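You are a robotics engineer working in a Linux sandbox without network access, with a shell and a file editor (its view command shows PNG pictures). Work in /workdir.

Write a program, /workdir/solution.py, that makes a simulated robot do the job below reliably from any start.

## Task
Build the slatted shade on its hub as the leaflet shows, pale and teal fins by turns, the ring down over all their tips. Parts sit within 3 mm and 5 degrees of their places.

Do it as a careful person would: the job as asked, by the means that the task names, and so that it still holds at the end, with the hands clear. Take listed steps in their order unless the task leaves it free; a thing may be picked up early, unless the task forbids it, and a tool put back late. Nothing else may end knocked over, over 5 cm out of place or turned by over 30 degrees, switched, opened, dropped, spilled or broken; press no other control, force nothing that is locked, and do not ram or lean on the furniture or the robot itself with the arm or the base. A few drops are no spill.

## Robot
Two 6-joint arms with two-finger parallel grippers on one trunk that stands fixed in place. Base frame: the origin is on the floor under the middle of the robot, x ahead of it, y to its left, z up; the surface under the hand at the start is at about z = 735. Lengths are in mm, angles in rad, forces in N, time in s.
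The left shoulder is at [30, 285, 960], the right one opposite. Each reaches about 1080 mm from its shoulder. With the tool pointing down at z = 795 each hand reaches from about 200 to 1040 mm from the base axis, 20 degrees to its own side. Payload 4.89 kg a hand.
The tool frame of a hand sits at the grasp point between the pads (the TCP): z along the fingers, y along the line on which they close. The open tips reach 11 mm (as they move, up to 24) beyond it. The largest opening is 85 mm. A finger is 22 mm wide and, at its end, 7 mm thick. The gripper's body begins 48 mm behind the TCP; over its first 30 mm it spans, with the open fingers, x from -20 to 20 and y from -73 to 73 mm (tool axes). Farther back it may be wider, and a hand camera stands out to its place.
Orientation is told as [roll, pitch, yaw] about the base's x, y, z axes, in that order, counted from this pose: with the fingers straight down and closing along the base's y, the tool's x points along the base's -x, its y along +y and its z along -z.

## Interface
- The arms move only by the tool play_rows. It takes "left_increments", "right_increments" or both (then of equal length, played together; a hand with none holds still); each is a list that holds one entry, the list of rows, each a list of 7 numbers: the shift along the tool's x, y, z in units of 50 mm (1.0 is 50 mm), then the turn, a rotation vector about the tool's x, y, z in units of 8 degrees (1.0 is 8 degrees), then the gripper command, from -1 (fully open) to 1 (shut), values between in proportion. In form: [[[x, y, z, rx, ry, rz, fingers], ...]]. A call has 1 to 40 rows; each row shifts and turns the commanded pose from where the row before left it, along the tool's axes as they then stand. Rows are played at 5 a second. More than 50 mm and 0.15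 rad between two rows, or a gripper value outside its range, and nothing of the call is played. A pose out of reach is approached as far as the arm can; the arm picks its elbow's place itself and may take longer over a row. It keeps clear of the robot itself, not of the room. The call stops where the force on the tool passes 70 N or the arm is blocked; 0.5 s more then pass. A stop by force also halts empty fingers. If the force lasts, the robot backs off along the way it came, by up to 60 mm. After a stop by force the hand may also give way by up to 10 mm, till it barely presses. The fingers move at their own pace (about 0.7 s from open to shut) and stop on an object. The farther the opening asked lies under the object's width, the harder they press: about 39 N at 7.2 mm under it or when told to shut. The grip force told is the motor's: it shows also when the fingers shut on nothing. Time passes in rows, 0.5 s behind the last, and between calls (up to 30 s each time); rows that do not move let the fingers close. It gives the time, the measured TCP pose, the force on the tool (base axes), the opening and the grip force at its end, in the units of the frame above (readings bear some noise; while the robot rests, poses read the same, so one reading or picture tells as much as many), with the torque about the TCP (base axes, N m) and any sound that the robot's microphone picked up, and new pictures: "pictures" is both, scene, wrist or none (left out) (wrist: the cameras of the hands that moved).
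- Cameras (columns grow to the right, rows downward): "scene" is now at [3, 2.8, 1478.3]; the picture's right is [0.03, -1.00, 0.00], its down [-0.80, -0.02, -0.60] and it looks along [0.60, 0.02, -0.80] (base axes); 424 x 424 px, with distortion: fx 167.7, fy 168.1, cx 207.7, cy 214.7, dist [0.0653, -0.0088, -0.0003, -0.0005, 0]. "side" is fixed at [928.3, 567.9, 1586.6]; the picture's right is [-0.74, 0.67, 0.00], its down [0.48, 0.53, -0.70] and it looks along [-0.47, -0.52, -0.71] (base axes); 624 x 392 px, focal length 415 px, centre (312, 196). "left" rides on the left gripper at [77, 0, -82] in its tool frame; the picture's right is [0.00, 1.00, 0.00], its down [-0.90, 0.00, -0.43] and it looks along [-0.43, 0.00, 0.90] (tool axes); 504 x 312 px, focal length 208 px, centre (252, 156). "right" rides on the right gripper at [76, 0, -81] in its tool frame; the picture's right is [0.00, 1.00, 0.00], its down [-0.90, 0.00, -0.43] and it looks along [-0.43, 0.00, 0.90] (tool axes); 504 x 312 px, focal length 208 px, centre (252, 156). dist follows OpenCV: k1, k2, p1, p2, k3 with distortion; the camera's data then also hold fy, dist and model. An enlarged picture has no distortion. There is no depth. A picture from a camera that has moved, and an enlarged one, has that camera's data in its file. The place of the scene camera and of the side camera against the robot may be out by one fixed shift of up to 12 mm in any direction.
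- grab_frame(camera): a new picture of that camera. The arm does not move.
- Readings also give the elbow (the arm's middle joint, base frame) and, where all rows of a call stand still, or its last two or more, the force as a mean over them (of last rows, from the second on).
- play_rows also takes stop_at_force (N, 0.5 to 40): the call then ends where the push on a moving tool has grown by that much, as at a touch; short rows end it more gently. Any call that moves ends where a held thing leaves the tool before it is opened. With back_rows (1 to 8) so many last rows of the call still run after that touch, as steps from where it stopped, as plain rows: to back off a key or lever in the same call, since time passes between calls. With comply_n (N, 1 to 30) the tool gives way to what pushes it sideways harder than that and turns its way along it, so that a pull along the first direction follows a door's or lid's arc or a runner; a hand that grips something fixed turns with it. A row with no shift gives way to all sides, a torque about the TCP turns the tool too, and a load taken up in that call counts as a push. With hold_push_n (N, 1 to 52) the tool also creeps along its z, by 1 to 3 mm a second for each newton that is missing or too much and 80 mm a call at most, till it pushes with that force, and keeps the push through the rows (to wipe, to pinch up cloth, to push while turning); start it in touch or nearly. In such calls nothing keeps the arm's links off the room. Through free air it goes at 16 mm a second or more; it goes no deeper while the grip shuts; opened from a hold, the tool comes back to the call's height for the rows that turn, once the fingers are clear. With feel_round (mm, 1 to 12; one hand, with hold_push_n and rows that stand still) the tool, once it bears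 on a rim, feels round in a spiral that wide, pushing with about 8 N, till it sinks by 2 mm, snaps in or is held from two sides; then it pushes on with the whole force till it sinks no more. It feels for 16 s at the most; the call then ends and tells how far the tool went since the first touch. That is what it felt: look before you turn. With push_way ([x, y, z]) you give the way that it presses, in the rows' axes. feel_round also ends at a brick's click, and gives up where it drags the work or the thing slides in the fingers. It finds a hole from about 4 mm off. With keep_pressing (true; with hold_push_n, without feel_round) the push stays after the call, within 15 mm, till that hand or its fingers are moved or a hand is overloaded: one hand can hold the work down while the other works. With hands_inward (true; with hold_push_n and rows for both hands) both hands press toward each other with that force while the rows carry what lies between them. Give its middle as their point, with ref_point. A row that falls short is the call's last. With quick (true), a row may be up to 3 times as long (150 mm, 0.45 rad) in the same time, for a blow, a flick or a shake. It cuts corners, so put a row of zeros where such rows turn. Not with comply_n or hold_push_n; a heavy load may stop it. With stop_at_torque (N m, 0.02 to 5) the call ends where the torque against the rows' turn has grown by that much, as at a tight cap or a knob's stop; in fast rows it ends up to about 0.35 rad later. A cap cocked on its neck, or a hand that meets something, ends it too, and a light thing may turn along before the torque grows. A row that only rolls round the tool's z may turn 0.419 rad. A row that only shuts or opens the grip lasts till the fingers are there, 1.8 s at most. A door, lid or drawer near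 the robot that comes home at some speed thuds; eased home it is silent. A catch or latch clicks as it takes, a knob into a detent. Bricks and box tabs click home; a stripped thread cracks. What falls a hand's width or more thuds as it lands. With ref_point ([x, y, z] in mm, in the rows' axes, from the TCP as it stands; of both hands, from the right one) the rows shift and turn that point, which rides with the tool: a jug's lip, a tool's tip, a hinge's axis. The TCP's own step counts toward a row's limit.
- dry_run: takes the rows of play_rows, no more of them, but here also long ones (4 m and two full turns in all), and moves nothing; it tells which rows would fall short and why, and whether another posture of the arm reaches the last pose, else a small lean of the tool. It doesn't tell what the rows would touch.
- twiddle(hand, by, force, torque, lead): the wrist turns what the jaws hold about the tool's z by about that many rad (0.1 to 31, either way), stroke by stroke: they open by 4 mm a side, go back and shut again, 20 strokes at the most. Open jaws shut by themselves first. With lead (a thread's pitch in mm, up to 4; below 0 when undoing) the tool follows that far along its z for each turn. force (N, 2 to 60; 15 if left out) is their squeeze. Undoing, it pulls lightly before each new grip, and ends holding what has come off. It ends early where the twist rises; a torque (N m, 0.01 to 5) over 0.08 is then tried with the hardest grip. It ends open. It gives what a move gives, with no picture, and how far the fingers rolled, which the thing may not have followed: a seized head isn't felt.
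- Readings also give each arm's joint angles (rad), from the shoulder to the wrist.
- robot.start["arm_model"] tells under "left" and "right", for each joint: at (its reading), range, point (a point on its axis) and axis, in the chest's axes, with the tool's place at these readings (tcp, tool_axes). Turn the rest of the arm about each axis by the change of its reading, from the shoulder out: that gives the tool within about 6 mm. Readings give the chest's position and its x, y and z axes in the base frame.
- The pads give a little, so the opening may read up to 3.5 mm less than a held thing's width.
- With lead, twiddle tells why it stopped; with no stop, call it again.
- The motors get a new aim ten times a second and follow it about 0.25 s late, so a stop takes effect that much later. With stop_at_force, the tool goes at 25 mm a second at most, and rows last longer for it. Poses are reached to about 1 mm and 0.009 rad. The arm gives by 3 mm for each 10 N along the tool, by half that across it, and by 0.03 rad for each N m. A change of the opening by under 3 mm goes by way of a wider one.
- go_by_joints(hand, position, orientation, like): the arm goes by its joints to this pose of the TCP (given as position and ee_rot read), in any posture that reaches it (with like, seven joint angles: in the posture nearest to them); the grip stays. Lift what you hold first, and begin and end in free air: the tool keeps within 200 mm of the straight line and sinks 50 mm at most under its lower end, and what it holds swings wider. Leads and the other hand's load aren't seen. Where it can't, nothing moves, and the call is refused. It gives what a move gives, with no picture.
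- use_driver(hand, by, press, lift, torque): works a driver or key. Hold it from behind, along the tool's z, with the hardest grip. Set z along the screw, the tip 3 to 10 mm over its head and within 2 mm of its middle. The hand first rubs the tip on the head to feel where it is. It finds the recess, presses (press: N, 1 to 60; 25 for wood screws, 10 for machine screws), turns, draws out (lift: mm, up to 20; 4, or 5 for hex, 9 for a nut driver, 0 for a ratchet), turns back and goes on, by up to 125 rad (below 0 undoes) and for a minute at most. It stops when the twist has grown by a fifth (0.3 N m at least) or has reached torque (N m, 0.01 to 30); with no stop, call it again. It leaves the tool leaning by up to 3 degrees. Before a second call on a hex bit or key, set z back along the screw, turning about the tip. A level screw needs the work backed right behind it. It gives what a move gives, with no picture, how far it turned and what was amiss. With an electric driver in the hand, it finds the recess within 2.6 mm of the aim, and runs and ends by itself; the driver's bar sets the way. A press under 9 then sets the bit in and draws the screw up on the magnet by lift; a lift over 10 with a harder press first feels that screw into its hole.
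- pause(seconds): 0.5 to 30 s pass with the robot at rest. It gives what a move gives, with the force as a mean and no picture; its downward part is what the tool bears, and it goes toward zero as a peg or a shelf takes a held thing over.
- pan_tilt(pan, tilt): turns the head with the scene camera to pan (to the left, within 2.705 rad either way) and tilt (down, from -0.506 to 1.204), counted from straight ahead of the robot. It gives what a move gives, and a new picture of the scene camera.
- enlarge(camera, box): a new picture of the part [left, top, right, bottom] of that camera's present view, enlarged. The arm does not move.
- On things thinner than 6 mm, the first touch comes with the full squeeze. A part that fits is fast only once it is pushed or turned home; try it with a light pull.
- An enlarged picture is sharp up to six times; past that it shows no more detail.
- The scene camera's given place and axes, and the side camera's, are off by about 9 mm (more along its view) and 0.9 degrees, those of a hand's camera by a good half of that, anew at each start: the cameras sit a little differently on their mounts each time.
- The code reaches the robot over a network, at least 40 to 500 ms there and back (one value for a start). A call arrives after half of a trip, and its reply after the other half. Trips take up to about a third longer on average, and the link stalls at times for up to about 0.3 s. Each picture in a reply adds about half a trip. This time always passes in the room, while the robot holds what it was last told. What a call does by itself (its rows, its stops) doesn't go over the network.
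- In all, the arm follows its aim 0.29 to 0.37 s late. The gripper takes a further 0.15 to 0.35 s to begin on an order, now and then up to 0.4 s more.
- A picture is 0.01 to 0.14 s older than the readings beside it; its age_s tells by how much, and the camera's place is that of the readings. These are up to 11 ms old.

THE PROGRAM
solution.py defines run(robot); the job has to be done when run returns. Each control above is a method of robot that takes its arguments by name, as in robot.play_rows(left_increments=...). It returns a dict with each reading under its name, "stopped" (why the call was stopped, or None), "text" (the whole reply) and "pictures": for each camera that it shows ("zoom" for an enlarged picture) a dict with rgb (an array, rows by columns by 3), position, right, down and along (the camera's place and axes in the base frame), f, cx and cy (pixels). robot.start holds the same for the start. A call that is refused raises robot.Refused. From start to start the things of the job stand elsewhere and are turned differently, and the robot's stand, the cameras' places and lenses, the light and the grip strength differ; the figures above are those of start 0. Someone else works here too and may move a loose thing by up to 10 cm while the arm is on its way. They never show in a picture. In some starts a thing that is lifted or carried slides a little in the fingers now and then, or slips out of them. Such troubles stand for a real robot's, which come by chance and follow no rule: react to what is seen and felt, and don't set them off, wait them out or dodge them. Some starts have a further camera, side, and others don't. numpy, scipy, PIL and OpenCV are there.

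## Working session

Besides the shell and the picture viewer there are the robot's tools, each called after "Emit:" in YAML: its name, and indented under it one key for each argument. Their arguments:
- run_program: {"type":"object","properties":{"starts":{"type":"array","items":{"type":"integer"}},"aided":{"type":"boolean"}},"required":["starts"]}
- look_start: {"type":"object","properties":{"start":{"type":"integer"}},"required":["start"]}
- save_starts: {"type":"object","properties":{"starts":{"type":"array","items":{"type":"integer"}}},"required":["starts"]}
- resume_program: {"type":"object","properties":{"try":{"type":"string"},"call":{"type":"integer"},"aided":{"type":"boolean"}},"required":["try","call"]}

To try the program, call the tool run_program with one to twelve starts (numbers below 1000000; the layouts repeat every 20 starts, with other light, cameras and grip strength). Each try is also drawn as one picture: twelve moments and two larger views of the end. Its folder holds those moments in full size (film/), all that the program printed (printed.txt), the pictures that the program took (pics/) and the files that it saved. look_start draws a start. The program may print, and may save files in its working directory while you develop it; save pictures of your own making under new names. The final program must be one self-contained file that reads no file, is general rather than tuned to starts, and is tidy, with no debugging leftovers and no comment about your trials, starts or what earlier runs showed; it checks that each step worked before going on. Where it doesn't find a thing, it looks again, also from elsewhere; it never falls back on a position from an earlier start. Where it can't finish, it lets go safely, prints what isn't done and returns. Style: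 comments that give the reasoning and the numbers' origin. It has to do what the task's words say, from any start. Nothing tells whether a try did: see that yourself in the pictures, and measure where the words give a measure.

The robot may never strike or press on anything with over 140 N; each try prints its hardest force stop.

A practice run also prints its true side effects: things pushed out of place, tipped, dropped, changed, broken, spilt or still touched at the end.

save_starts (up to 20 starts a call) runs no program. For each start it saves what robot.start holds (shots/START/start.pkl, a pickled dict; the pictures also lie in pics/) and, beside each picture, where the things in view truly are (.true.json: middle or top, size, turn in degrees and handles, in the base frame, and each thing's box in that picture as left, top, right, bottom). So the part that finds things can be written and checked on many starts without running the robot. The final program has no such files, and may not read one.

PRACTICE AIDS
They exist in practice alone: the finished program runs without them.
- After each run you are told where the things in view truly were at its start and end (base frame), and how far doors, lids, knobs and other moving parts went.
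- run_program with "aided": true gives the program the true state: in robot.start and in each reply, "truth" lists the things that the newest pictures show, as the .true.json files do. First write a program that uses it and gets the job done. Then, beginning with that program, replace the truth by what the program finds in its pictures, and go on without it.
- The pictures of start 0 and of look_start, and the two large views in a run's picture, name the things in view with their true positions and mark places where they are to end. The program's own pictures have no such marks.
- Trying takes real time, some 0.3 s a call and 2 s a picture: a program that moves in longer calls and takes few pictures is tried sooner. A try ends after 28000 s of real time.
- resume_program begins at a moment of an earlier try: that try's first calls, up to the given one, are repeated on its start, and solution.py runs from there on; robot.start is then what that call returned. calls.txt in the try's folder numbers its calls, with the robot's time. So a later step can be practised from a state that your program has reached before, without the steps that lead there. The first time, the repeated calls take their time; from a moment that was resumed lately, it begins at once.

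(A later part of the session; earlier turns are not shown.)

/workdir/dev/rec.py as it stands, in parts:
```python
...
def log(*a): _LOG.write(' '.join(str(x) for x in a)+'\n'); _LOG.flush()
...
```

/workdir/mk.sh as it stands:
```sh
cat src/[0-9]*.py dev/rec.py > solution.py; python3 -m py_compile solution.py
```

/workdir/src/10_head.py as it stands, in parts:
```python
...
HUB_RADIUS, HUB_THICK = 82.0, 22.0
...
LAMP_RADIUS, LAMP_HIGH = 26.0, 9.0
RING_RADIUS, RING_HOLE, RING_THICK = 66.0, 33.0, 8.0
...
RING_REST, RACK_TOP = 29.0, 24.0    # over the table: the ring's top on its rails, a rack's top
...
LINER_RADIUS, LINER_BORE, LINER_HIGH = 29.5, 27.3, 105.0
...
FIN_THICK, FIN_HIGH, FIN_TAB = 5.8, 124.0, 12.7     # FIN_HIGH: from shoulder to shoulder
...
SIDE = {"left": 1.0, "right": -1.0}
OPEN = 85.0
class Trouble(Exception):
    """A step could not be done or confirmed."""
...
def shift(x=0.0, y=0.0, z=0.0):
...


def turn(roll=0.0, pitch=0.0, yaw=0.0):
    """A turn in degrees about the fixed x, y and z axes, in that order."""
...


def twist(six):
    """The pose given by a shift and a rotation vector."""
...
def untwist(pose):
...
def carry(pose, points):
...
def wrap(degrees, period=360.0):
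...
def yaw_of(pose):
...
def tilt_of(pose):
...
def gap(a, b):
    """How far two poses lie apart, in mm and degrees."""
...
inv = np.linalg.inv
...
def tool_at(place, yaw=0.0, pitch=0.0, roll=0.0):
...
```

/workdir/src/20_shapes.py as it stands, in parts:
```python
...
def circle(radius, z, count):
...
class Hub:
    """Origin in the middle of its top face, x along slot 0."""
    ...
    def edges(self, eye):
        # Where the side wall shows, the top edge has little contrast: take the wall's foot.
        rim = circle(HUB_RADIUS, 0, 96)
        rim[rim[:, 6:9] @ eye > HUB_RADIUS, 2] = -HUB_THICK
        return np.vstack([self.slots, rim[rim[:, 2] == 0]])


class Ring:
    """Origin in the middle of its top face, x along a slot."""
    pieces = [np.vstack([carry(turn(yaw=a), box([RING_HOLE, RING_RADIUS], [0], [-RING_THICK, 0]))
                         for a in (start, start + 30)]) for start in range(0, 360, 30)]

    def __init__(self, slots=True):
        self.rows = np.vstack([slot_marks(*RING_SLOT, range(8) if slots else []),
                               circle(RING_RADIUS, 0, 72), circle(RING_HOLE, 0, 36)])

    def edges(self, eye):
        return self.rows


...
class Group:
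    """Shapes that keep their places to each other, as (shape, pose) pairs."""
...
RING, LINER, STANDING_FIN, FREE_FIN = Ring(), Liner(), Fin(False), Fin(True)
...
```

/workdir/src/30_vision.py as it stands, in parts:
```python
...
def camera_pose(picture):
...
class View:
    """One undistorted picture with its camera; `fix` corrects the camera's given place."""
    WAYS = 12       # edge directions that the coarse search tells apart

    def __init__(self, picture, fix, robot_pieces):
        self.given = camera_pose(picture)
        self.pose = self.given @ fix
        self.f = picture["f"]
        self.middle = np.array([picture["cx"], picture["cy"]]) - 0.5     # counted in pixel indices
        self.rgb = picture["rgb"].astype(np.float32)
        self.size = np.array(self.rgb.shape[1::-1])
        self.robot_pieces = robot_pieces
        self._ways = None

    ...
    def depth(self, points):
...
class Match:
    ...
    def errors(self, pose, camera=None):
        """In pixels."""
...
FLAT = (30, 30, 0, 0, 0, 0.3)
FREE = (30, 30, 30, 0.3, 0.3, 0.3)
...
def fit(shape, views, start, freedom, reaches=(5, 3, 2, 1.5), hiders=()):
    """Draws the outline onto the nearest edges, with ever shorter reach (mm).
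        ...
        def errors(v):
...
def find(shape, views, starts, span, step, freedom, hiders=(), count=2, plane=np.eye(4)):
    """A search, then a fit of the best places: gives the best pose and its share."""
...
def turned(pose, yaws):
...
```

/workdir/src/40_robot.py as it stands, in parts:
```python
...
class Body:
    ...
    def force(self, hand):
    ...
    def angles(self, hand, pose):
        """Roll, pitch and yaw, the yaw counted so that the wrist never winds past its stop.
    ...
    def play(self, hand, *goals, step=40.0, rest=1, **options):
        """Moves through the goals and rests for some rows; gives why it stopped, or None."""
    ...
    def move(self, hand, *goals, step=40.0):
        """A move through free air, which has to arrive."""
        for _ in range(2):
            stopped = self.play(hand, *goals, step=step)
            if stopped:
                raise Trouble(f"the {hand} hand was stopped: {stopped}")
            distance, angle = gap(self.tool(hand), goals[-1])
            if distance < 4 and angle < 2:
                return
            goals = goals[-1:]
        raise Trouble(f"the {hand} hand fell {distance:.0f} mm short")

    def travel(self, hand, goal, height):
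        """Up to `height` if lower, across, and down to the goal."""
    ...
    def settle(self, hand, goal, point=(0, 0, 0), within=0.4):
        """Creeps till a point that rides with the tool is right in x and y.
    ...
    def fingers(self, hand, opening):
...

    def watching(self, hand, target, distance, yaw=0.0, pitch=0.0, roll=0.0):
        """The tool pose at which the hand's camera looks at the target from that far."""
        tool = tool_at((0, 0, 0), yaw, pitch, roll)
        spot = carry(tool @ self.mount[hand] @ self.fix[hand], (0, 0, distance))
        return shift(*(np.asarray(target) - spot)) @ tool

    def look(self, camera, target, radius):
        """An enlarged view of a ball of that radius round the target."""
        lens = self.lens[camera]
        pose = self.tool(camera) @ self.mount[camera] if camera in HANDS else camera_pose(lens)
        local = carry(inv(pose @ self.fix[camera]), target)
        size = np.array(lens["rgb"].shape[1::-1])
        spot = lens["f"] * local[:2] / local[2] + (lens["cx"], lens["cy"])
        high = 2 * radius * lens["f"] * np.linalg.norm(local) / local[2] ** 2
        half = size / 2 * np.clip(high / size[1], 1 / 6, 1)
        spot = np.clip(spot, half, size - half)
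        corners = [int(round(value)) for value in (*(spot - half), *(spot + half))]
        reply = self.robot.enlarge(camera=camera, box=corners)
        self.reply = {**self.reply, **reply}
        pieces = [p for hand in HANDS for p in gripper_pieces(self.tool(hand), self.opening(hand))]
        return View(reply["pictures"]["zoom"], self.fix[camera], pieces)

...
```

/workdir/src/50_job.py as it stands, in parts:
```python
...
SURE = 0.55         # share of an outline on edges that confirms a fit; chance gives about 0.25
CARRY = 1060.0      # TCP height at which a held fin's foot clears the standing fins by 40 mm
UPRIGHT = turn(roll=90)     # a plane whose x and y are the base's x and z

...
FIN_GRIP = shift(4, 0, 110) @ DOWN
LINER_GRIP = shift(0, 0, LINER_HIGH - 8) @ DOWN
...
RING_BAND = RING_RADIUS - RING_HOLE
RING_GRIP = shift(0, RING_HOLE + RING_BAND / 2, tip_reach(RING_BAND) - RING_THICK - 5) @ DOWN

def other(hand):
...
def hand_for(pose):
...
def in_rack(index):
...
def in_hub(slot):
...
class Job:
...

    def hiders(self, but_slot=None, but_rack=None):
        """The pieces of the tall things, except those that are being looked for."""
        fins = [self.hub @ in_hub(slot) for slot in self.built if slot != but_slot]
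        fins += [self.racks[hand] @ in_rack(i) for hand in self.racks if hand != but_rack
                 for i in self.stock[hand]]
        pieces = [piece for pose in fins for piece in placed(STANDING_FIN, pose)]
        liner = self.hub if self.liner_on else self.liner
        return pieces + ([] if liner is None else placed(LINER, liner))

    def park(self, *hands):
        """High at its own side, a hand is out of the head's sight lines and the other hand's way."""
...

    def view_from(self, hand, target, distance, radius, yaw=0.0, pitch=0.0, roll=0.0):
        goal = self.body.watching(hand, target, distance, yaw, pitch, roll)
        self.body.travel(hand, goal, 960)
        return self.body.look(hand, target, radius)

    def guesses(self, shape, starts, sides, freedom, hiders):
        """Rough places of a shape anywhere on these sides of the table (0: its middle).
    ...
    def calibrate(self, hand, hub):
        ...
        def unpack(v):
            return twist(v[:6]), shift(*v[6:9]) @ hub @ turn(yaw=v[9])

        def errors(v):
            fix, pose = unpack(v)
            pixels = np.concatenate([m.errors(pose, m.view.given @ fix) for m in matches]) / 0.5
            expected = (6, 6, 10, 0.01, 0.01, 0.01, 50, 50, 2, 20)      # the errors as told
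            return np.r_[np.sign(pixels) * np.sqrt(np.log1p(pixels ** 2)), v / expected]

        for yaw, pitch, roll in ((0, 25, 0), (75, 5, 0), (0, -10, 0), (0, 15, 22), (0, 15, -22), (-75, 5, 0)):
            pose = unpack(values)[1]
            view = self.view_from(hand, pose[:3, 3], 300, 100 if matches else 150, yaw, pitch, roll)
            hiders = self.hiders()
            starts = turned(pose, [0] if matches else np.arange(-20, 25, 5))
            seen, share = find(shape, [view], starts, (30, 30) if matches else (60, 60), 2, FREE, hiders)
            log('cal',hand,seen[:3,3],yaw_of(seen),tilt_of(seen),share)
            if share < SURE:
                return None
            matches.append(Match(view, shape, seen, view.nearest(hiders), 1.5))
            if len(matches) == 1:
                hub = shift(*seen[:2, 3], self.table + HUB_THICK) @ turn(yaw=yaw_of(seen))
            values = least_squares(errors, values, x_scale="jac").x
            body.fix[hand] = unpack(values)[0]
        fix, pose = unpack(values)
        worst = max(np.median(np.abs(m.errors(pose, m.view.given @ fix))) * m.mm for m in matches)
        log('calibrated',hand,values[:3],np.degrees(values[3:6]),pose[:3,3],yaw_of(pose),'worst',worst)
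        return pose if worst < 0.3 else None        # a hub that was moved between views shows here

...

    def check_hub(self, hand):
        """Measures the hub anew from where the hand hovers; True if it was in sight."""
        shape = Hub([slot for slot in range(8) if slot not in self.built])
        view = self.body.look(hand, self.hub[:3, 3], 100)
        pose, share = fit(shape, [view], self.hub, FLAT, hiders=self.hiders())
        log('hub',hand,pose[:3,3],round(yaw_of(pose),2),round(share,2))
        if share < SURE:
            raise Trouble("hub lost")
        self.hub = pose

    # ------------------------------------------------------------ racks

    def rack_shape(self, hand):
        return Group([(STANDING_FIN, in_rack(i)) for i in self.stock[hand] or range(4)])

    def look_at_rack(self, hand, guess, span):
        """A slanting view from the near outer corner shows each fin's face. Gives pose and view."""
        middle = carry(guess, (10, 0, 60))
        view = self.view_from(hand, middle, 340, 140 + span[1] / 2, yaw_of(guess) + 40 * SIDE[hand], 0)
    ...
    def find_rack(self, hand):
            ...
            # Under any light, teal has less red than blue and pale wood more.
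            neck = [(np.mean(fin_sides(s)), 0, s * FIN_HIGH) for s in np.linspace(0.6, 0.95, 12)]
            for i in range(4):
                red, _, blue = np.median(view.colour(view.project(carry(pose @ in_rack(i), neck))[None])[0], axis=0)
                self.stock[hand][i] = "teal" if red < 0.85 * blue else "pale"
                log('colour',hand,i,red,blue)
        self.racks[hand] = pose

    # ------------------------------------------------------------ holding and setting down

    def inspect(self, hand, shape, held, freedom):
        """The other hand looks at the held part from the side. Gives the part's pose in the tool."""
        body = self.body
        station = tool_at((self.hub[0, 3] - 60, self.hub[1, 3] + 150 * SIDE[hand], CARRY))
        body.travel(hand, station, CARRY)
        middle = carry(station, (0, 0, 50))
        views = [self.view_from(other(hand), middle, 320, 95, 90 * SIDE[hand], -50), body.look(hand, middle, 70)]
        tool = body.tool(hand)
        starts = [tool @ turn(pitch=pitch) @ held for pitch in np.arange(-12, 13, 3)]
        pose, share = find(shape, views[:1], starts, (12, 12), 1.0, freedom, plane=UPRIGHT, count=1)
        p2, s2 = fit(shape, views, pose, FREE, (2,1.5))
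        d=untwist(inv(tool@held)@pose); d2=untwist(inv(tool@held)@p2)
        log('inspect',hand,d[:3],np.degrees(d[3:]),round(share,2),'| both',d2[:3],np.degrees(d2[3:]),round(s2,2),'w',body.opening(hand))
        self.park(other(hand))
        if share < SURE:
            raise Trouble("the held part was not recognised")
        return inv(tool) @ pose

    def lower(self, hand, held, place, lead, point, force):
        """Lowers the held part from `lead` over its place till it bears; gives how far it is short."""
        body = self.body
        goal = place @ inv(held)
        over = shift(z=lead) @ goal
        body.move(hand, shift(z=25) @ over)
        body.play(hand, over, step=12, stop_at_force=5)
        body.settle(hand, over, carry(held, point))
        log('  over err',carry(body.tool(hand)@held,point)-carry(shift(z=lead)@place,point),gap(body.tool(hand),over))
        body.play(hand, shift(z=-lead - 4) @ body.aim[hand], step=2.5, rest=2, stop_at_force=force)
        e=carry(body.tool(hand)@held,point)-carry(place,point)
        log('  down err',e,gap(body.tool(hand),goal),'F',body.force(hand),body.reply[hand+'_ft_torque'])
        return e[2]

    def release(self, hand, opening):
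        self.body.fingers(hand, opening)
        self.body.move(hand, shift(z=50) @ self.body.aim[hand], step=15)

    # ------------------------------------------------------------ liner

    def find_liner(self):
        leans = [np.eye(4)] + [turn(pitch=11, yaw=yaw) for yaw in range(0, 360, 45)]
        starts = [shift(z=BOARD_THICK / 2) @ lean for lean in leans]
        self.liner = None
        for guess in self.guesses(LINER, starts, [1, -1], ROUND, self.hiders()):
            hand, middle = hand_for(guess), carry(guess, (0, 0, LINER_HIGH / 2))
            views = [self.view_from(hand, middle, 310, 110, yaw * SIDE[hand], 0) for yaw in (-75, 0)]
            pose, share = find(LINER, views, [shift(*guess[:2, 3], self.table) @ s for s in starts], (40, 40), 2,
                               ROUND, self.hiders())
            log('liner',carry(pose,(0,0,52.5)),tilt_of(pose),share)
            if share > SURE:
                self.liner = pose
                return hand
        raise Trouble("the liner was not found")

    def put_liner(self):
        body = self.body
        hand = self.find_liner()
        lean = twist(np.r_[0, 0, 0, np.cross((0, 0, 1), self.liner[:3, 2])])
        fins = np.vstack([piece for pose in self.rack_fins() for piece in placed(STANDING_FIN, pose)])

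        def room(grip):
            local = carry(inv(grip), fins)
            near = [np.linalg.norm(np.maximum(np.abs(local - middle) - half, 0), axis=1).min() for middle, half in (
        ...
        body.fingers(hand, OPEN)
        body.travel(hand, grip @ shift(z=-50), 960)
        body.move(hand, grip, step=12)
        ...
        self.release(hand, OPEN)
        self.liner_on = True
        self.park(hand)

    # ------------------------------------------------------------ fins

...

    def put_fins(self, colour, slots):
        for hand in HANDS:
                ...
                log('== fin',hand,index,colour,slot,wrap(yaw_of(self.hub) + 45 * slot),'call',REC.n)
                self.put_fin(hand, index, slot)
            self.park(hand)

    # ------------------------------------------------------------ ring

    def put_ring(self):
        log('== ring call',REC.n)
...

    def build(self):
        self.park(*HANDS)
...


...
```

```bash
cd /workdir/src; python3 - <<'E'
s=open('20_shapes.py').read()
old=s[s.index("        # Where the side wall shows"):s.index("class Ring")]
s=s.replace(old,'''        # Where the side wall shows, its two edges are too easily mistaken for each other.
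        rim = circle(HUB_RADIUS, 0, 96)
        return np.vstack([self.slots, rim[rim[:, 6:9] @ eye < HUB_RADIUS]])


''')
open('20_shapes.py','w').write(s)

s=open('30_vision.py').read()
s=s.replace('''    """One undistorted picture with its camera; `fix` corrects the camera's given place."""''','''    """One undistorted picture. Its camera stands at `given`, corrected by `fix`."""''')
s=s.replace('''picture, fix, robot_pieces):
        self.given = camera_pose(picture)
        self.pose = self.given @ fix''','''picture, given, fix, robot_pieces):
        self.given, self.pose = given, given @ fix''')
open('30_vision.py','w').write(s)

s=open('40_robot.py').read()
s=s.replace('''        """An enlarged view of a ball of that radius round the target."""
        lens = self.lens[camera]
        pose =''','''        """An enlarged view of a ball of that radius round the target.

        A hand's camera is placed by the tool's reading, not by the picture's own data, so
        that what it sees and where the hand goes are counted in the very same frame.
        """
        lens = self.lens[camera]
        pose =''')
s=s.replace('''        reply = self.robot.enlarge(camera=camera, box=corners)
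        self.reply = {**self.reply, **reply}
''','''        picture = self.robot.enlarge(camera=camera, box=corners)["pictures"]["zoom"]
''').replace('View(reply["pictures"]["zoom"], self.fix[camera], pieces)','View(picture, pose, self.fix[camera], pieces)')
s=s.replace("stopped = self.play(hand, *goals, step=step)","stopped = self.play(hand, *goals, step=step, rest=2)")
s=s.replace('''    def watching(self, hand, target, distance, yaw=0.0, pitch=0.0, roll=0.0):
        """The tool pose at which the hand's camera looks at the target from that far."""
        tool = tool_at((0, 0, 0), yaw, pitch, roll)
        spot = carry(tool @ self.mount[hand] @ self.fix[hand], (0, 0, distance))''','''    def watching(self, hand, target, distance, yaw=0.0, pitch=0.0, roll=0.0, aside=0.0):
        """The tool pose at which the hand's camera has the target that far ahead and aside."""
        tool = tool_at((0, 0, 0), yaw, pitch, roll)
        spot = carry(tool @ self.mount[hand] @ self.fix[hand], (aside, 0, distance))''')
open('40_robot.py','w').write(s)

s=open('50_job.py').read()
s=s.replace('''radius, yaw=0.0, pitch=0.0, roll=0.0):
        goal = self.body.watching(hand, target, distance, yaw, pitch, roll)''','''radius, *stance):
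        goal = self.body.watching(hand, target, distance, *stance)''')
s=s.replace('''        for yaw, pitch, roll in ((0, 25, 0), (75, 5, 0), (0, -10, 0), (0, 15, 22), (0, 15, -22), (-75, 5, 0)):
            pose = unpack(values)[1]
            view = self.view_from(hand, pose[:3, 3], 300, 100 if matches else 150, yaw, pitch, roll)''','''        for distance, *stance in CALIBRATION_STANCES:
            pose = unpack(values)[1]
            view = self.view_from(hand, pose[:3, 3], distance, 95 if matches else 130, *stance)''')
s=s.replace('''UPRIGHT = turn(roll=90) ''','''# Distance, yaw, pitch, roll and offset aside: turns tell the camera's place from the hub's, leans
# and distances tell its angle from its place, and offsets tell its twist from the hub's.
CALIBRATION_STANCES = ((320, 0, 25, 0, 0), (300, 0, 15, 0, 110), (290, 80, 5, 0, 0), (240, 80, 25, 0, 0),
                       (300, 0, -12, 0, 0), (300, 0, 15, 0, -110), (290, -80, 5, 0, 0), (380, -80, 15, 0, 0))
UPRIGHT = turn(roll=90) ''')
s=s.replace("        worst = max(np.median(np.abs(m.errors(pose, m.view.given @ fix))) * m.mm for m in matches)","        log(np.array([np.median(np.abs(m.errors(pose, m.view.given @ fix))) * m.mm for m in matches]))\n        worst = max(np.median(np.abs(m.errors(pose, m.view.given @ fix))) * m.mm for m in matches)")
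s=s.replace("worst < 0.3","worst < 0.5").replace("            log('cal',hand,seen[:3,3],yaw_of(seen),tilt_of(seen),share)\n","").replace("            if share < SURE:\n                return None\n            matches","            if share < SURE:\n                log('cal fail',hand,seen[:3,3],share)\n                return None\n            matches")

# hub
old=s[s.index("    def check_hub"):s.index("    # ------------------------------------------------------------ racks")]
s=s.replace(old,'''    def bare_hub(self):
        return Hub([slot for slot in range(8) if slot not in self.built])

    def built_shade(self):
        return Group([(self.bare_hub(), np.eye(4))] + [(STANDING_FIN, in_hub(slot)) for slot in self.built]
                     + [(LINER, np.eye(4))] * self.liner_on)

    def check_hub(self, hand):
        """Measures the hub anew from where the hand hovers; False if it has left its place."""
        view = self.body.look(hand, self.hub[:3, 3], 100)
        pose, share = fit(self.bare_hub(), [view], self.hub, FLAT, hiders=self.hiders())
        log('hub',hand,pose[:3,3],round(yaw_of(pose),2),round(share,2))
        if share > 0.75:        # its slots and rim are crisp: a true fit scores near 1
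            self.hub = pose
            return True
        for rise in (0, 100, 200):
            self.body.move(hand, shift(z=rise) @ self.body.aim[hand])
            view = self.body.look(hand, self.hub[:3, 3], 260)
            starts = turned(self.hub, np.arange(0, 360, 5) if self.built else np.arange(-20, 25, 5))
            pose, share = find(self.built_shade(), [view], starts, (130, 130), 3, FLAT, count=3)
            log('HUB MOVED',pose[:3,3],round(yaw_of(pose),2),round(share,2))
            if share > SURE:
                self.hub = pose
                return False
        raise Trouble("the hub is no longer to be found")

''')

old=s[s.index("    # ------------------------------------------------------------ holding and"):s.index("    # ------------------------------------------------------------ liner")]
s=s.replace(old,'''    # ------------------------------------------------------------ holding and setting down

    def holds(self, hand, width):
        return abs(self.body.opening(hand) - width) < 3.5 and self.body.reply[hand + "_gripper_force"] > 10

    def take(self, hand, grip, width):
        """From above the grip pose: goes down to it gently, shuts and lifts. True if it holds."""
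        body = self.body
        start = body.aim[hand]
        body.settle(hand, shift(*(grip - body.tool(hand))[:3, 3] * (0, 0, -1)) @ grip)
        if body.play(hand, grip, step=5, stop_at_force=5):
            log('TAKE touched',(body.tool(hand)-grip)[:3,3])
            body.move(hand, start, step=15)
            return False
        body.settle(hand, grip, within=0.6)
        opening = body.asked[hand]
        body.fingers(hand, max(width - 9, 0))       # 7.2 under the width gives the full 39 N
        log('gripped',body.opening(hand),body.reply[hand+'_gripper_force'],body.force(hand))
        if not self.holds(hand, width):
            log('TAKE empty')
            body.fingers(hand, opening)
            body.move(hand, start, step=15)
            return False
        body.move(hand, shift(z=25) @ body.aim[hand], step=8)
        return True

    def inspect(self, hand, shape, held):
        """The other hand looks at the held part from the side. Gives the part's pose in the tool.

        The pads fix the part across the grip, so only its shift and turn between them are open.
        """
        body, watcher = self.body, other(hand)
        station = tool_at((self.hub[0, 3] + 20, self.hub[1, 3] + 170 * SIDE[hand], CARRY))
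        body.travel(hand, station, CARRY)
        middle = carry(station, (0, 0, 50))
        for yaw, pitch in ((90, -50), (65, -35)):
            view = self.view_from(watcher, middle, 320, 95, yaw * SIDE[hand], pitch)
            tool = body.tool(hand)
            starts = [tool @ turn(pitch=pitch) @ held for pitch in np.arange(-12, 13, 3)]
            pose, share = find(shape, [view], starts, (12, 12), 1.0, PINCHED, plane=UPRIGHT, count=1)
            d=untwist(inv(tool@held)@pose)
            log('inspect',hand,d[:3],np.degrees(d[3:]),round(share,2),'w',body.opening(hand))
            if share > SURE:
                break
        p2, s2 = fit(shape, [view,body.look(hand, middle, 70)], pose, FREE, (2,1.5))
        d2=untwist(inv(tool@held)@p2);log('   both',d2[:3],np.degrees(d2[3:]),round(s2,2))
        body.move(watcher, shift(0, -260 * SIDE[hand], 40) @ body.aim[watcher])
        if share < SURE:
            raise Trouble("the held part was not recognised")
        return inv(tool) @ pose

    def lower(self, hand, held, place, lead, point, force):
        """Lowers the held part onto its place, which it meets `lead` above it with `point`.

        Where it lands on the rim instead, it is lifted and tried a millimetre aside.
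        True once it bears at its full depth.
        """
        body = self.body
        goal = place @ inv(held)
        over = shift(z=lead + 3) @ goal
        body.move(hand, shift(z=25) @ over)
        if body.play(hand, over, step=5, stop_at_force=4):
            log('LOWER early',(body.tool(hand)-goal)[:3,3])
            body.move(hand, shift(z=25) @ over, step=10)
            return False
        for nudge in ((0, 0), (0, 0), (0, 1), (0, -1), (1, 0), (-1, 0)):
            body.settle(hand, shift(*place[:3, :2] @ nudge) @ over, carry(held, point))
            e0=carry(body.tool(hand)@held,point)-carry(place,point)
            start = body.aim[hand]
            bore = body.play(hand, shift(z=goal[2, 3] - 6 - body.tool(hand)[2, 3]) @ start,
                             step=2.5, rest=2, stop_at_force=force)
            short = (body.tool(hand) - goal)[2, 3]
            log('  over',e0,'down',carry(body.tool(hand)@held,point)-carry(place,point),round(gap(body.tool(hand),goal)[1],2),'F',body.force(hand),body.reply[hand+'_ft_torque'])
            if abs(short) < 2.5 and (bore or body.force(hand)[2] > 3):
                return True
            log('LOWER miss')
            body.move(hand, start, step=5)
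        body.move(hand, shift(z=25) @ over, step=10)
        return False

    def release(self, hand, opening):
        self.body.fingers(hand, opening)
        self.body.move(hand, shift(z=50) @ self.body.aim[hand], step=15)

    def hover(self, hand, place, held, rise):
        """Carries the held part to over its place on the hub, and makes sure of the hub from there."""
        for _ in range(4):
            self.body.travel(hand, shift(z=rise) @ self.hub @ place() @ inv(held), CARRY - 25)
            if self.check_hub(hand):
                return self.hub @ place()
        raise Trouble("the hub does not stay in its place")

''')
s=s.replace("UPRIGHT = turn(roll=90) ","PINCHED = (10, 0, 10, 0, 0.2, 0)\nUPRIGHT = turn(roll=90) ")

old=s[s.index("    def put_liner(self)"):s.index("        lean = twist(")]
s=s.replace(old,'''    def take_liner(self):
        body = self.body
        hand = self.find_liner()
''')
old=s[s.index("        body.travel(hand, grip @ shift(z=-50), 960)"):s.index("    def put_fins(")]
s=s.replace(old,'''        body.travel(hand, grip @ shift(z=-45), 960)
        view = body.look(hand, carry(self.liner, (0, 0, 70)), 70)
        pose, share = fit(LINER, [view], self.liner, (10, 10, 0, 0.02, 0.02, 0), hiders=self.hiders(but_liner=True))
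        log('liner last look',gap(pose,self.liner),share)
        return hand if share > 0.45 and gap(pose, self.liner)[0] < 4 and self.take(hand, grip, 2 * LINER_RADIUS) else None

    def put_liner(self):
        for _ in range(4):
            hand = self.take_liner()
            if hand:
                break
        else:
            raise Trouble("the liner could not be taken")
        self.liner, held = None, inv(LINER_GRIP)
        for _ in range(4):
            held = self.inspect(hand, LINER, held)
            place = self.hover(hand, lambda: turn(yaw=-yaw_of(self.hub)), held, 170)
            if self.lower(hand, held, place, LAMP_HIGH, (0, 0, 0), 6):
                break
        else:
            raise Trouble("the liner would not go over the lamp")
        self.release(hand, OPEN)
        self.liner_on = True

    # ------------------------------------------------------------ fins

    def take_fin(self, hand, index):
        body = self.body
        body.asked[hand] = OPEN
        pose, view = self.look_at_rack(hand, self.racks[hand], (6, 6))
        if pose is None:
            log('RACK MOVED')
            self.find_rack(hand)
            return False
        self.racks[hand] = pose
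        fin = pose @ in_rack(index)
        body.asked[hand] = 26
        body.travel(hand, shift(z=65) @ fin @ FIN_GRIP, 960)
        view = body.look(hand, carry(fin, (0, 0, 80)), 75)
        seen, share = fit(STANDING_FIN, [view], fin, (1, 10, 0, 0, 0, 0.01), (4, 2, 1.5))
        log('fin last look',untwist(inv(fin)@seen)[:3],round(share,2))
        return share > 0.45 and gap(seen, fin)[0] < 3 and self.take(hand, seen @ FIN_GRIP, FIN_THICK)

    def put_fin(self, hand, index, slot):
        body = self.body
        for _ in range(4):
            if self.take_fin(hand, index):
                break
        else:
            raise Trouble("a fin could not be taken")
        colour, held = self.stock[hand].pop(index), inv(FIN_GRIP)
        for _ in range(4):
            held = self.inspect(hand, FREE_FIN, held)
            place = self.hover(hand, lambda: in_hub(slot), held, 170)
            if self.lower(hand, held, place, FIN_TAB, (0, 0, -FIN_TAB), 9):
                break
        else:
            raise Trouble("a fin would not go into its slot")
        self.release(hand, 22)
        body.asked[hand] = OPEN
        body.move(hand, shift(z=50) @ body.aim[hand] @ turn(yaw=30 * np.sign(body.angles(hand, body.aim[hand])[2])))
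        view = body.look(hand, carry(place, (0, 0, 70)), 85)
        seen, share = fit(STANDING_FIN, [view], place, (2, 2, 10, 0.1, 0.1, 0.02), hiders=self.hiders())
        d=untwist(inv(place)@seen); log('fin stands',d[:3],np.degrees(d[3:]),round(share,2))
        self.built[slot] = colour

''')
s=s.replace('''                self.put_fin(hand, index, slot)
            self.park(hand)
''','''                self.put_fin(hand, index, slot)
            self.park(hand)
''')
s=s.replace("def hiders(self, but_slot=None, but_rack=None)","def hiders(self, but_rack=None, but_liner=False)").replace(" for slot in self.built if slot != but_slot]"," for slot in self.built]").replace("([] if liner is None else","([] if liner is None or but_liner else")
s=s.replace("        self.liner_on = True\n\n","        self.liner_on = True\n        self.park(hand)\n\n")

old=s[s.index("    def put_ring(self)"):s.index("    def build(self)")]
s=s.replace(old,'''    def take_ring(self):
        body = self.body
        starts = turned(shift(z=RING_REST), np.arange(0, 45, 5))
        for guess in self.guesses(RING, starts, [-1, 1], FLAT, self.hiders()):
            hand = hand_for(guess)
            body.asked[hand] = OPEN
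            view = self.view_from(hand, guess[:3, 3], 260, 110, 0, 20)
            ring, share = find(RING, [view], turned(guess, np.arange(-20, 25, 5)), (35, 35), 1.5, FLAT)
            log('ring',ring[:3,3],yaw_of(ring),share)
            if share > SURE:
                break
        else:
            raise Trouble("the ring was not found")
        ring = shift(*ring[:3, 3]) @ turn(yaw=wrap(yaw_of(ring) + 22.5, 45) - 22.5)
        body.asked[hand] = RING_BAND + 16
        body.travel(hand, shift(z=45) @ ring @ RING_GRIP, 960)
        seen, share = fit(RING, [body.look(hand, ring[:3, 3], 75)], ring, FLAT)
        log('ring last look',gap(seen,ring),share)
        return hand if share > SURE and gap(seen, ring)[0] < 4 and self.take(hand, seen @ RING_GRIP, RING_BAND + 1.5) else None

    def put_ring(self):
        log('== ring call',REC.n)
        body = self.body
        for _ in range(4):
            hand = self.take_ring()
            if hand:
                break
        else:
            raise Trouble("the ring could not be taken")
        held = inv(RING_GRIP)
        for _ in range(4):
            body.travel(hand, tool_at((self.hub[0, 3] + 20, self.hub[1, 3] + 280 * SIDE[hand], 1000)), 1000)
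            body.asked[other(hand)] = OPEN
            view = self.view_from(other(hand), carry(self.hub, (0, 0, 70)), 300, 110, 0, 22)
            pose, share = fit(self.built_shade(), [view], self.hub, FLAT)
            log('crown',pose[:3,3],yaw_of(pose),share)
            self.hub = pose
            self.park(other(hand))
            place = shift(*self.hub[:3, 3]) @ shift(z=FIN_HIGH + RING_THICK) @ turn(yaw=wrap(yaw_of(self.hub) + 22.5, 45) - 22.5)
            body.travel(hand, shift(z=45) @ place @ inv(held), 980)
            tool = body.tool(hand)
            view = body.look(hand, (tool @ held)[:3, 3], 75)
            pose, share = fit(RING, [view], tool @ held, FREE)
            d=untwist(inv(tool@held)@pose); log('ring in hand',d[:3],np.degrees(d[3:]),share)
            held = inv(tool) @ pose
            if self.lower(hand, held, place, FIN_TAB, (0, 0, 0), 12):
                break
        else:
            raise Trouble("the ring would not go over the tips")
        self.release(hand, RING_BAND + 14)
        body.asked[hand] = OPEN
        for yaw in (0, 70):
            view = self.view_from(hand, place[:3, 3], 220, 80, yaw, 0)
            pose, share = fit(RING, [view], place, FREE)
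            d=untwist(inv(place)@pose); log('ring on',d[:3],np.degrees(d[3:]),share)
        self.park(hand)

''')
s=s.replace("RING_GRIP = shift(0, RING_HOLE","RING_GRIP = turn(yaw=22.5) @ shift(0, RING_HOLE")
open('50_job.py','w').write(s)
E
cd ..; sh mk.sh
```

```text
(no output)
```

Emit:
run_program:
  starts: [1,2,3,4]

```text
start 1: the program ran to its end; ended at 719 s after 358 calls; force stops 0; side effects: none; picture: runs/009_start1/film.png
truly, at the start (base frame, mm): slotted oak hub middle [580.0, 30.0, 750.0], turned -121.0 degrees; pale fin middle [563.0, 401.0, 821.0], turned 0.0 degrees; teal fin middle [563.0, 337.0, 821.0], turned 0.0 degrees; pale fin middle [563.0, 209.0, 821.0], turned 0.0 degrees; teal fin middle [563.0, 273.0, 821.0], turned 0.0 degrees; pale fin middle [563.0, -287.0, 821.0], turned 0.0 degrees; teal fin middle [563.0, -159.0, 821.0], turned 0.0 degrees; pale fin middle [563.0, -223.0, 821.0], turned 0.0 degrees; teal fin middle [563.0, -351.0, 821.0], turned 0.0 degrees; linen liner middle [806.0, 256.0, 792.0], turned 104.0 degrees; slotted oak ring middle [696.0, -255.0, 760.0], turned -90.0 degrees; ring board middle [636.0, -255.0, 747.0], turned -90.0 degrees; liner board middle [636.0, 305.0, 747.0], turned -90.0 degrees
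truly, at the end (base frame, mm): slotted oak hub middle [578.0, 28.0, 750.0], turned -122.0 degrees; pale fin middle [592.0, -37.0, 819.0], turned -77.0 degrees; teal fin middle [702.0, 196.0, 776.0], turned 0.0 degrees; pale fin middle [512.0, 13.0, 819.0], turned -167.0 degrees; teal fin middle [542.0, -28.0, 819.0], turned -122.0 degrees; pale fin middle [563.0, 93.0, 819.0], turned 103.0 degrees; teal fin middle [563.0, -159.0, 821.0], turned 0.0 degrees; pale fin middle [643.0, 43.0, 819.0], turned 13.0 degrees; teal fin middle [563.0, -351.0, 821.0], turned 0.0 degrees; linen liner middle [577.0, 29.0, 809.0], turned 104.0 degrees; slotted oak ring middle [696.0, -255.0, 760.0], turned -90.0 degrees; liner board middle [636.0, 305.0, 747.0], turned -90.0 degrees; ring board middle [636.0, -255.0, 747.0], turned -90.0 degrees
EXC

start 2: the program ran to its end; ended at 122 s after 64 calls; force stops 0; side effects: sl liner is still touched; picture: runs/009_start2/film.png
truly, at the start (base frame, mm): slotted oak hub middle [577.0, 2.0, 750.0], turned -88.0 degrees; pale fin middle [513.0, 401.0, 821.0], turned 0.0 degrees; teal fin middle [513.0, 337.0, 821.0], turned 0.0 degrees; pale fin middle [513.0, 209.0, 821.0], turned 0.0 degrees; teal fin middle [513.0, 273.0, 821.0], turned 0.0 degrees; pale fin middle [513.0, -287.0, 821.0], turned 0.0 degrees; teal fin middle [513.0, -159.0, 821.0], turned 0.0 degrees; pale fin middle [513.0, -223.0, 821.0], turned 0.0 degrees; teal fin middle [513.0, -351.0, 821.0], turned 0.0 degrees; linen liner middle [692.0, 263.0, 796.0], turned -56.0 degrees; slotted oak ring middle [646.0, -255.0, 760.0], turned -90.0 degrees; liner board middle [586.0, 305.0, 747.0], turned -90.0 degrees; ring board middle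 [586.0, -255.0, 747.0], turned -90.0 degrees; slatted shade leaflet middle [948.0, 56.0, 868.0], turned -92.0 degrees
truly, at the end (base frame, mm): slotted oak hub middle [577.0, 2.0, 750.0], turned -88.0 degrees; pale fin middle [513.0, 401.0, 821.0], turned 0.0 degrees; teal fin middle [513.0, 337.0, 821.0], turned 0.0 degrees; pale fin middle [513.0, 209.0, 821.0], turned 0.0 degrees; teal fin middle [513.0, 273.0, 821.0], turned 0.0 degrees; pale fin middle [513.0, -287.0, 821.0], turned 0.0 degrees; teal fin middle [513.0, -159.0, 821.0], turned 0.0 degrees; pale fin middle [513.0, -223.0, 821.0], turned 0.0 degrees; teal fin middle [513.0, -351.0, 821.0], turned 0.0 degrees; linen liner middle [595.0, 174.0, 1007.0], turned -56.0 degrees; slotted oak ring middle [646.0, -255.0, 760.0], turned -90.0 degrees; liner board middle [586.0, 305.0, 747.0], turned -90.0 degrees; ring board middle [586.0, -255.0, 747.0], turned -90.0 degrees; slatted shade leaflet middle [948.0, 56.0, 868.0], turned -92.0 degrees
EXC

start 3: the program ran to its end; ended at 142 s after 70 calls; force stops 0; side effects: sl liner is still touched; picture: runs/009_start3/film.png
truly, at the start (base frame, mm): slotted oak hub middle [587.0, 7.0, 750.0], turned -89.0 degrees; pale fin middle [513.0, 401.0, 821.0], turned 0.0 degrees; teal fin middle [513.0, 337.0, 821.0], turned 0.0 degrees; pale fin middle [513.0, 209.0, 821.0], turned 0.0 degrees; teal fin middle [513.0, 273.0, 821.0], turned 0.0 degrees; pale fin middle [511.0, -286.0, 821.0], turned 0.0 degrees; teal fin middle [512.0, -158.0, 821.0], turned 0.0 degrees; pale fin middle [511.0, -222.0, 821.0], turned 0.0 degrees; teal fin middle [511.0, -350.0, 821.0], turned 0.0 degrees; linen liner middle [700.0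, 237.0, 796.0], turned -44.0 degrees; slotted oak ring middle [644.0, -254.0, 760.0], turned -90.0 degrees; ring board middle [584.0, -254.0, 747.0], turned -90.0 degrees; liner board middle [586.0, 305.0, 747.0], turned -90.0 degrees
truly, at the end (base frame, mm): slotted oak hub middle [587.0, 7.0, 750.0], turned -89.0 degrees; pale fin middle [513.0, 401.0, 821.0], turned 0.0 degrees; teal fin middle [513.0, 337.0, 821.0], turned 0.0 degrees; pale fin middle [513.0, 209.0, 821.0], turned 0.0 degrees; teal fin middle [513.0, 273.0, 821.0], turned 0.0 degrees; pale fin middle [511.0, -286.0, 821.0], turned 0.0 degrees; teal fin middle [512.0, -158.0, 821.0], turned 0.0 degrees; pale fin middle [511.0, -222.0, 821.0], turned 0.0 degrees; teal fin middle [511.0, -350.0, 821.0], turned 0.0 degrees; linen liner middle [609.0, 178.0, 1015.0], turned -44.0 degrees; slotted oak ring middle [644.0, -254.0, 760.0], turned -90.0 degrees; liner board middle [586.0, 305.0, 747.0], turned -90.0 degrees; ring board middle [584.0, -254.0, 747.0], turned -90.0 degrees; slatted shade leaflet middle [941.0, 28.0, 868.0], turned -95.0 degrees
EXC

start 4: the program ran to its end; ended at 122 s after 65 calls; force stops 0; side effects: sl liner is still touched; picture: runs/009_start4/film.png
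truly, at the start (base frame, mm): slotted oak hub middle [591.0, 22.0, 750.0], turned 129.0 degrees; pale fin middle [563.0, 401.0, 821.0], turned 0.0 degrees; teal fin middle [563.0, 337.0, 821.0], turned 0.0 degrees; pale fin middle [563.0, 209.0, 821.0], turned 0.0 degrees; teal fin middle [563.0, 273.0, 821.0], turned 0.0 degrees; pale fin middle [563.0, -287.0, 821.0], turned 0.0 degrees; teal fin middle [563.0, -159.0, 821.0], turned 0.0 degrees; pale fin middle [563.0, -223.0, 821.0], turned 0.0 degrees; teal fin middle [563.0, -351.0, 821.0], turned 0.0 degrees; linen liner middle [652.0, 378.0, 796.0], turned 180.0 degrees; slotted oak ring middle [696.0, -255.0, 760.0], turned -90.0 degrees; liner board middle [636.0, 305.0, 747.0], turned -90.0 degrees; ring board middle [636.0, -255.0, 747.0], turned -90.0 degrees
truly, at the end (base frame, mm): slotted oak hub middle [591.0, 22.0, 750.0], turned 129.0 degrees; pale fin middle [563.0, 401.0, 821.0], turned 0.0 degrees; teal fin middle [563.0, 337.0, 821.0], turned 0.0 degrees; pale fin middle [563.0, 209.0, 821.0], turned 0.0 degrees; teal fin middle [563.0, 273.0, 821.0], turned 0.0 degrees; pale fin middle [563.0, -287.0, 821.0], turned 0.0 degrees; teal fin middle [563.0, -159.0, 821.0], turned 0.0 degrees; pale fin middle [563.0, -223.0, 821.0], turned 0.0 degrees; teal fin middle [563.0, -351.0, 821.0], turned 0.0 degrees; linen liner middle [612.0, 192.0, 1014.0], turned 180.0 degrees; slotted oak ring middle [696.0, -255.0, 760.0], turned -90.0 degrees; liner board middle [636.0, 305.0, 747.0], turned -90.0 degrees; ring board middle [636.0, -255.0, 747.0], turned -90.0 degrees
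EXC
```

```bash
cd /workdir; grep -v "stopped in row.*as was asked" runs/009_start1/log.txt | cut -c1-190 | tail -n +8 | awk 'NR<22 || NR>52'; for s in 2 3 4; do echo; grep -A30 "== liner" runs/009_start$s/log.txt | cut -c1-150 | grep -v "File\|^    "; done
```

```text
colour left 0 196.59961 105.23828
colour left 1 52.05664 95.92578
colour left 2 48.845703 111.04297
colour left 3 200.54004 105.046875
guesses Group [(array([ 554., -255.,  759.]), 0, 0.63), (array([ 554., -319.,  759.]), 0, 0.5), (array([ 553., -383.,  759.]), 0, 0.4), (array([ 553., -127.,  759.]), 0, 0.36)]
rack right [ 552.03 -254.87  758.79] -0.04 0.79
colour right 0 26.54834 72.842285
colour right 1 165.54883 65.31445
colour right 2 174.61719 84.70703
colour right 3 69.762695 133.60889
== liner call 48
guesses Liner [(array([800., 260., 734.]), 0, 0.79), (array([674., 211., 702.]), -90, 0.6), (array([812., 262., 750.]), -135, 0.54), (array([372., 388., 724.]), -135, 0.53)]
liner [806.23 255.69 793.76] 11.931276527875708 0.7908163265306123
liner grip [ 0.07 11.85  0.01] 25
liner last look (np.float64(0.34470036689592287), np.float64(0.08728445623592412)) 0.6736842105263158
gripped 58.3 25.2 [0.6 0.7 0.7]
inspect left [-0.68 -0.   -1.2 ] [0.   0.33 0.  ] 0.68 w 58.3
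   both [-0.75 -0.29 -1.23] [-0.38  0.65  0.21] 0.7
hub left [579.96  29.79 756.79] 13.91 0.78
  over [ 0.54  1.01 12.41] down [1.33 0.71 0.41] 0.49 F [ 0.7 -0.2  0.3] [0.04, -0.04, -0.01]
== fin left 0 pale 4 -166.09186443905253 call 88
   both [-0.89 -0.3   0.4 ] [-0.28  0.12 -0.39] 0.76
hub right [580.64  30.45 756.79] 13.84 1.0
  over [ 0.28  0.27 15.64] down [ 1.2  -0.02  3.23] 0.56 F [1.2 0.4 0.6] [-0.01, -0.16, 0.05]
LOWER miss
  over [-0.33  0.38 15.28] down [-0.59  1.44  3.06] 0.19 F [-0.4 -0.7  2.2] [-0.04, 0.0, -0.01]
LOWER miss
  over [-0.84  1.81 14.97] down [0.18 1.17 3.15] 0.59 F [0.2 0.9 1.4] [0.04, 0.09, -0.01]
LOWER miss
  over [ 0.07 -0.97 15.46] down [ 0.57 -0.97  3.06] 0.4 F [-0.4  1.2  2.9] [0.11, 0.02, 0.02]
LOWER miss
  over [ 0.77 -0.1  15.76] down [ 1.39 -0.38 15.76] 0.24 F [-0.5  0.9  1.6] [0.07, 0.0, 0.02]
LOWER miss
  over [-1.49  0.33 15.87] down [-1.51  0.38 15.88] 0.4 F [-0.6  0.1  0.1] [0.02, 0.01, 0.01]
LOWER miss
inspect right [-1.8  -0.   -1.72] [0.  1.4 0. ] 0.89 w 5.8
   both [-1.9  -0.06 -1.8 ] [-0.22  1.54 -0.78] 0.73
hub right [579.63  28.64 756.79] 12.91 0.99
  over [ 0.16 -0.17 16.07] down [ 0.28 -0.75 16.06] 0.86 F [0.4 0.2 0.9] [0.05, -0.05, -0.05]
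LOWER miss
  over [-0.17  0.04 15.45] down [0.66 0.06 3.53] 0.42 F [-1.1  0.3  1.7] [-0.01, 0.07, 0.0]
LOWER miss
  over [-0.34  1.19 15.48] down [-0.88  0.25  3.27] 0.47 F [1.1 1.3 1.7] [0.08, -0.28, 0.04]
LOWER miss
  over [ 1.11 -1.24 15.76] down [ 1.41 -1.18  3.46] 0.73 F [-1.5  1.1  2.6] [0.0, 0.11, 0.01]
LOWER miss
  over [ 1.5   1.1  15.88] down [ 1.4  -0.3   3.18] 0.49 F [-0.7  0.2  1.6] [-0.03, 0.04, -0.01]
LOWER miss
  over [-1.04  0.16 15.6 ] down [-0.62 -0.22 15.4 ] 0.33 F [0.8 0.2 0.9] [0.04, -0.01, 0.01]
LOWER miss
inspect right [-3.3  -0.02 -2.61] [-0.    1.99  0.  ] 0.92 w 5.8
   both [-3.35 -0.34 -2.78] [-0.15  2.07 -0.55] 0.77
hub right [577.83  28.26 756.79] 12.84 0.99
  over [-0.44 -0.12 15.43] down [-0.08  0.22  0.13] 0.34 F [0.4 0.2 1.3] [-0.02, -0.06, 0.01]
fin stands [-1.45  0.83  3.57] [ 0.02 -0.04  0.12] 0.65
== fin left 1 teal 5 -122.1644501014764 call 314
rack left [552.35 305.32 758.79] 0.07 0.85
fin last look [-0.05  0.07  0.  ] 0.84
gripped 5.7 30.7 [-0.4 -0.1 -0.4]
inspect left [-0.06  0.   -0.58] [-0.    0.21 -0.  ] 1.0 w 5.7
   both [-0.04  0.21 -0.66] [ 0.03  0.2  -0.09] 0.96
hub left [577.9   28.55 756.79] 12.71 0.99
  over [ 0.06  0.35 17.73] down [ 0.23 -0.55  0.42] 0.19 F [-0.8 -0.1  0.2] [-0.07, 0.06, 0.0]
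fin stands [-0.2  -0.07  4.65] [ 0.06 -0.59  0.66] 0.59
== fin left 2 teal 7 -32.287740159817474 call 345
rack left [552.75 305.46 758.79] 0.22 0.83
fin last look [-0.54 -0.24  0.  ] 0.84
gripped 5.8 30.1 [ 1.   0.1 -1.1]
   [357] heard: thud
   [358] stopped: stopped in row 1 (left hand): the held thing left the tool; the commanded pose is now the measured one
Traceback (most recent call last):
  File "solution.py", line 1085, in run
    try: _run(REC)
         ~~~~^^^^^
  File "solution.py", line 1062, in run
    Job(robot).build()
    ~~~~~~~~~~~~~~~~^^
  File "solution.py", line 1057, in build
    self.put_fins("teal", (1, 3, 5, 7))
    ~~~~~~~~~~~~~^^^^^^^^^^^^^^^^^^^^^^
  File "solution.py", line 986, in put_fins
    self.put_fin(hand, index, slot)
    ~~~~~~~~~~~~^^^^^^^^^^^^^^^^^^^
  File "solution.py", line 966, in put_fin
    held = self.inspect(hand, FREE_FIN, held)
  File "solution.py", line 824, in inspect
    view = self.view_from(watcher, middle, 320, 95, yaw * SIDE[hand], pitch)
  File "solution.py", line 647, in view_from
    self.body.travel(hand, goal, 960)
    ~~~~~~~~~~~~~~~~^^^^^^^^^^^^^^^^^
  File "solution.py", line 530, in travel
    self.move(hand, up, over, goal)
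    ~~~~~~~~~^^^^^^^^^^^^^^^^^^^^^^
  File "solution.py", line 519, in move
    raise Trouble(f"the {hand} hand was stopped: {stopped}")
<run_path>.Trouble: the right hand was stopped: stopped in row 1 (left hand): the held thing left the tool; the commanded pose is now the measured one

real time 975.2023692131042 cpu 14.797459231

== liner call 46
guesses Liner [(array([691., 260., 717.]), 0, 0.77), (array([ 558., -221.,  735.]), 0, 0.51), (array([862., 293., 737.]), -135, 0.42), (array([898.,  
liner [692.12 262.91 796.63] 0.0916318358281609 0.7422680412371134
liner grip [-0.08  0.05 -0.  ] 25
liner last look (np.float64(0.5986534888504862), np.float64(0.3137147127658017)) 0.723404255319149
gripped 57.9 20.8 [0.4 0.  1.1]
inspect left [-0.09 -0.02 -7.59] [ 0.   -0.14  0.  ] 0.76 w 57.9
   both [-0.22 -0.45 -7.56] [-0.19 -0.09  0.77] 0.74
   [64] stopped: stopped in row 9 (right hand): the arm was blocked (forearm on something outside); the commanded pose is now the measured one
Traceback (most recent call last):
<run_path>.Trouble: the right hand was stopped: stopped in row 9 (right hand): the arm was blocked (forearm on something outside); the commanded pose 

real time 183.72848081588745 cpu 11.5895846

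== liner call 46
guesses Liner [(array([715., 238., 728.]), 0, 0.79), (array([ 591., -231.,  720.]), 0, 0.63), (array([ 911., -215.,  726.]), 0, 0.46), (array([443., -
liner [699.95 236.76 796.09] 0.17986680779008138 0.7474226804123711
liner grip [-0.02  0.18 -0.  ] 25
liner last look (np.float64(0.2767556145371956), np.float64(0.271718722206953)) 0.8191489361702128
gripped 58.8 33.3 [-0.3 -0.7 -0.5]
inspect left [ 0.06  0.01 -1.64] [-0.   -0.02 -0.  ] 0.71 w 58.8
   both [ 0.02 -0.51 -1.78] [-0.33  0.19  1.42] 0.71
   [70] stopped: stopped in row 9 (right hand): the arm was blocked (forearm on something outside); the commanded pose is now the measured one
Traceback (most recent call last):
<run_path>.Trouble: the right hand was stopped: stopped in row 9 (right hand): the arm was blocked (forearm on something outside); the commanded pose 

real time 209.08778715133667 cpu 11.426512693

== liner call 46
guesses Liner [(array([670., 388., 731.]), 0, 0.77), (array([368., 384., 720.]), 45, 0.54), (array([375., 391., 731.]), -135, 0.54), (array([ 347., -3
liner [651.83 378.   796.95] 0.07053138788912154 0.7357512953367875
liner grip [0.04 0.06 0.  ] 6.371611145020324
liner last look (np.float64(0.37078510150528443), np.float64(0.5497507570608483)) 0.8421052631578947
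gripped 58.6 43.3 [-0.4 -0.1 -0.3]
inspect left [ 0.38  0.   -0.87] [0.  0.1 0. ] 0.73 w 58.6
   both [ 0.16 -0.15 -0.9 ] [ 0.12  0.31 -1.04] 0.78
   [65] stopped: stopped in row 9 (right hand): the arm was blocked (forearm on something outside); the commanded pose is now the measured one
Traceback (most recent call last):
<run_path>.Trouble: the right hand was stopped: stopped in row 9 (right hand): the arm was blocked (forearm on something outside); the commanded pose 

real time 181.89760279655457 cpu 11.537265509
```

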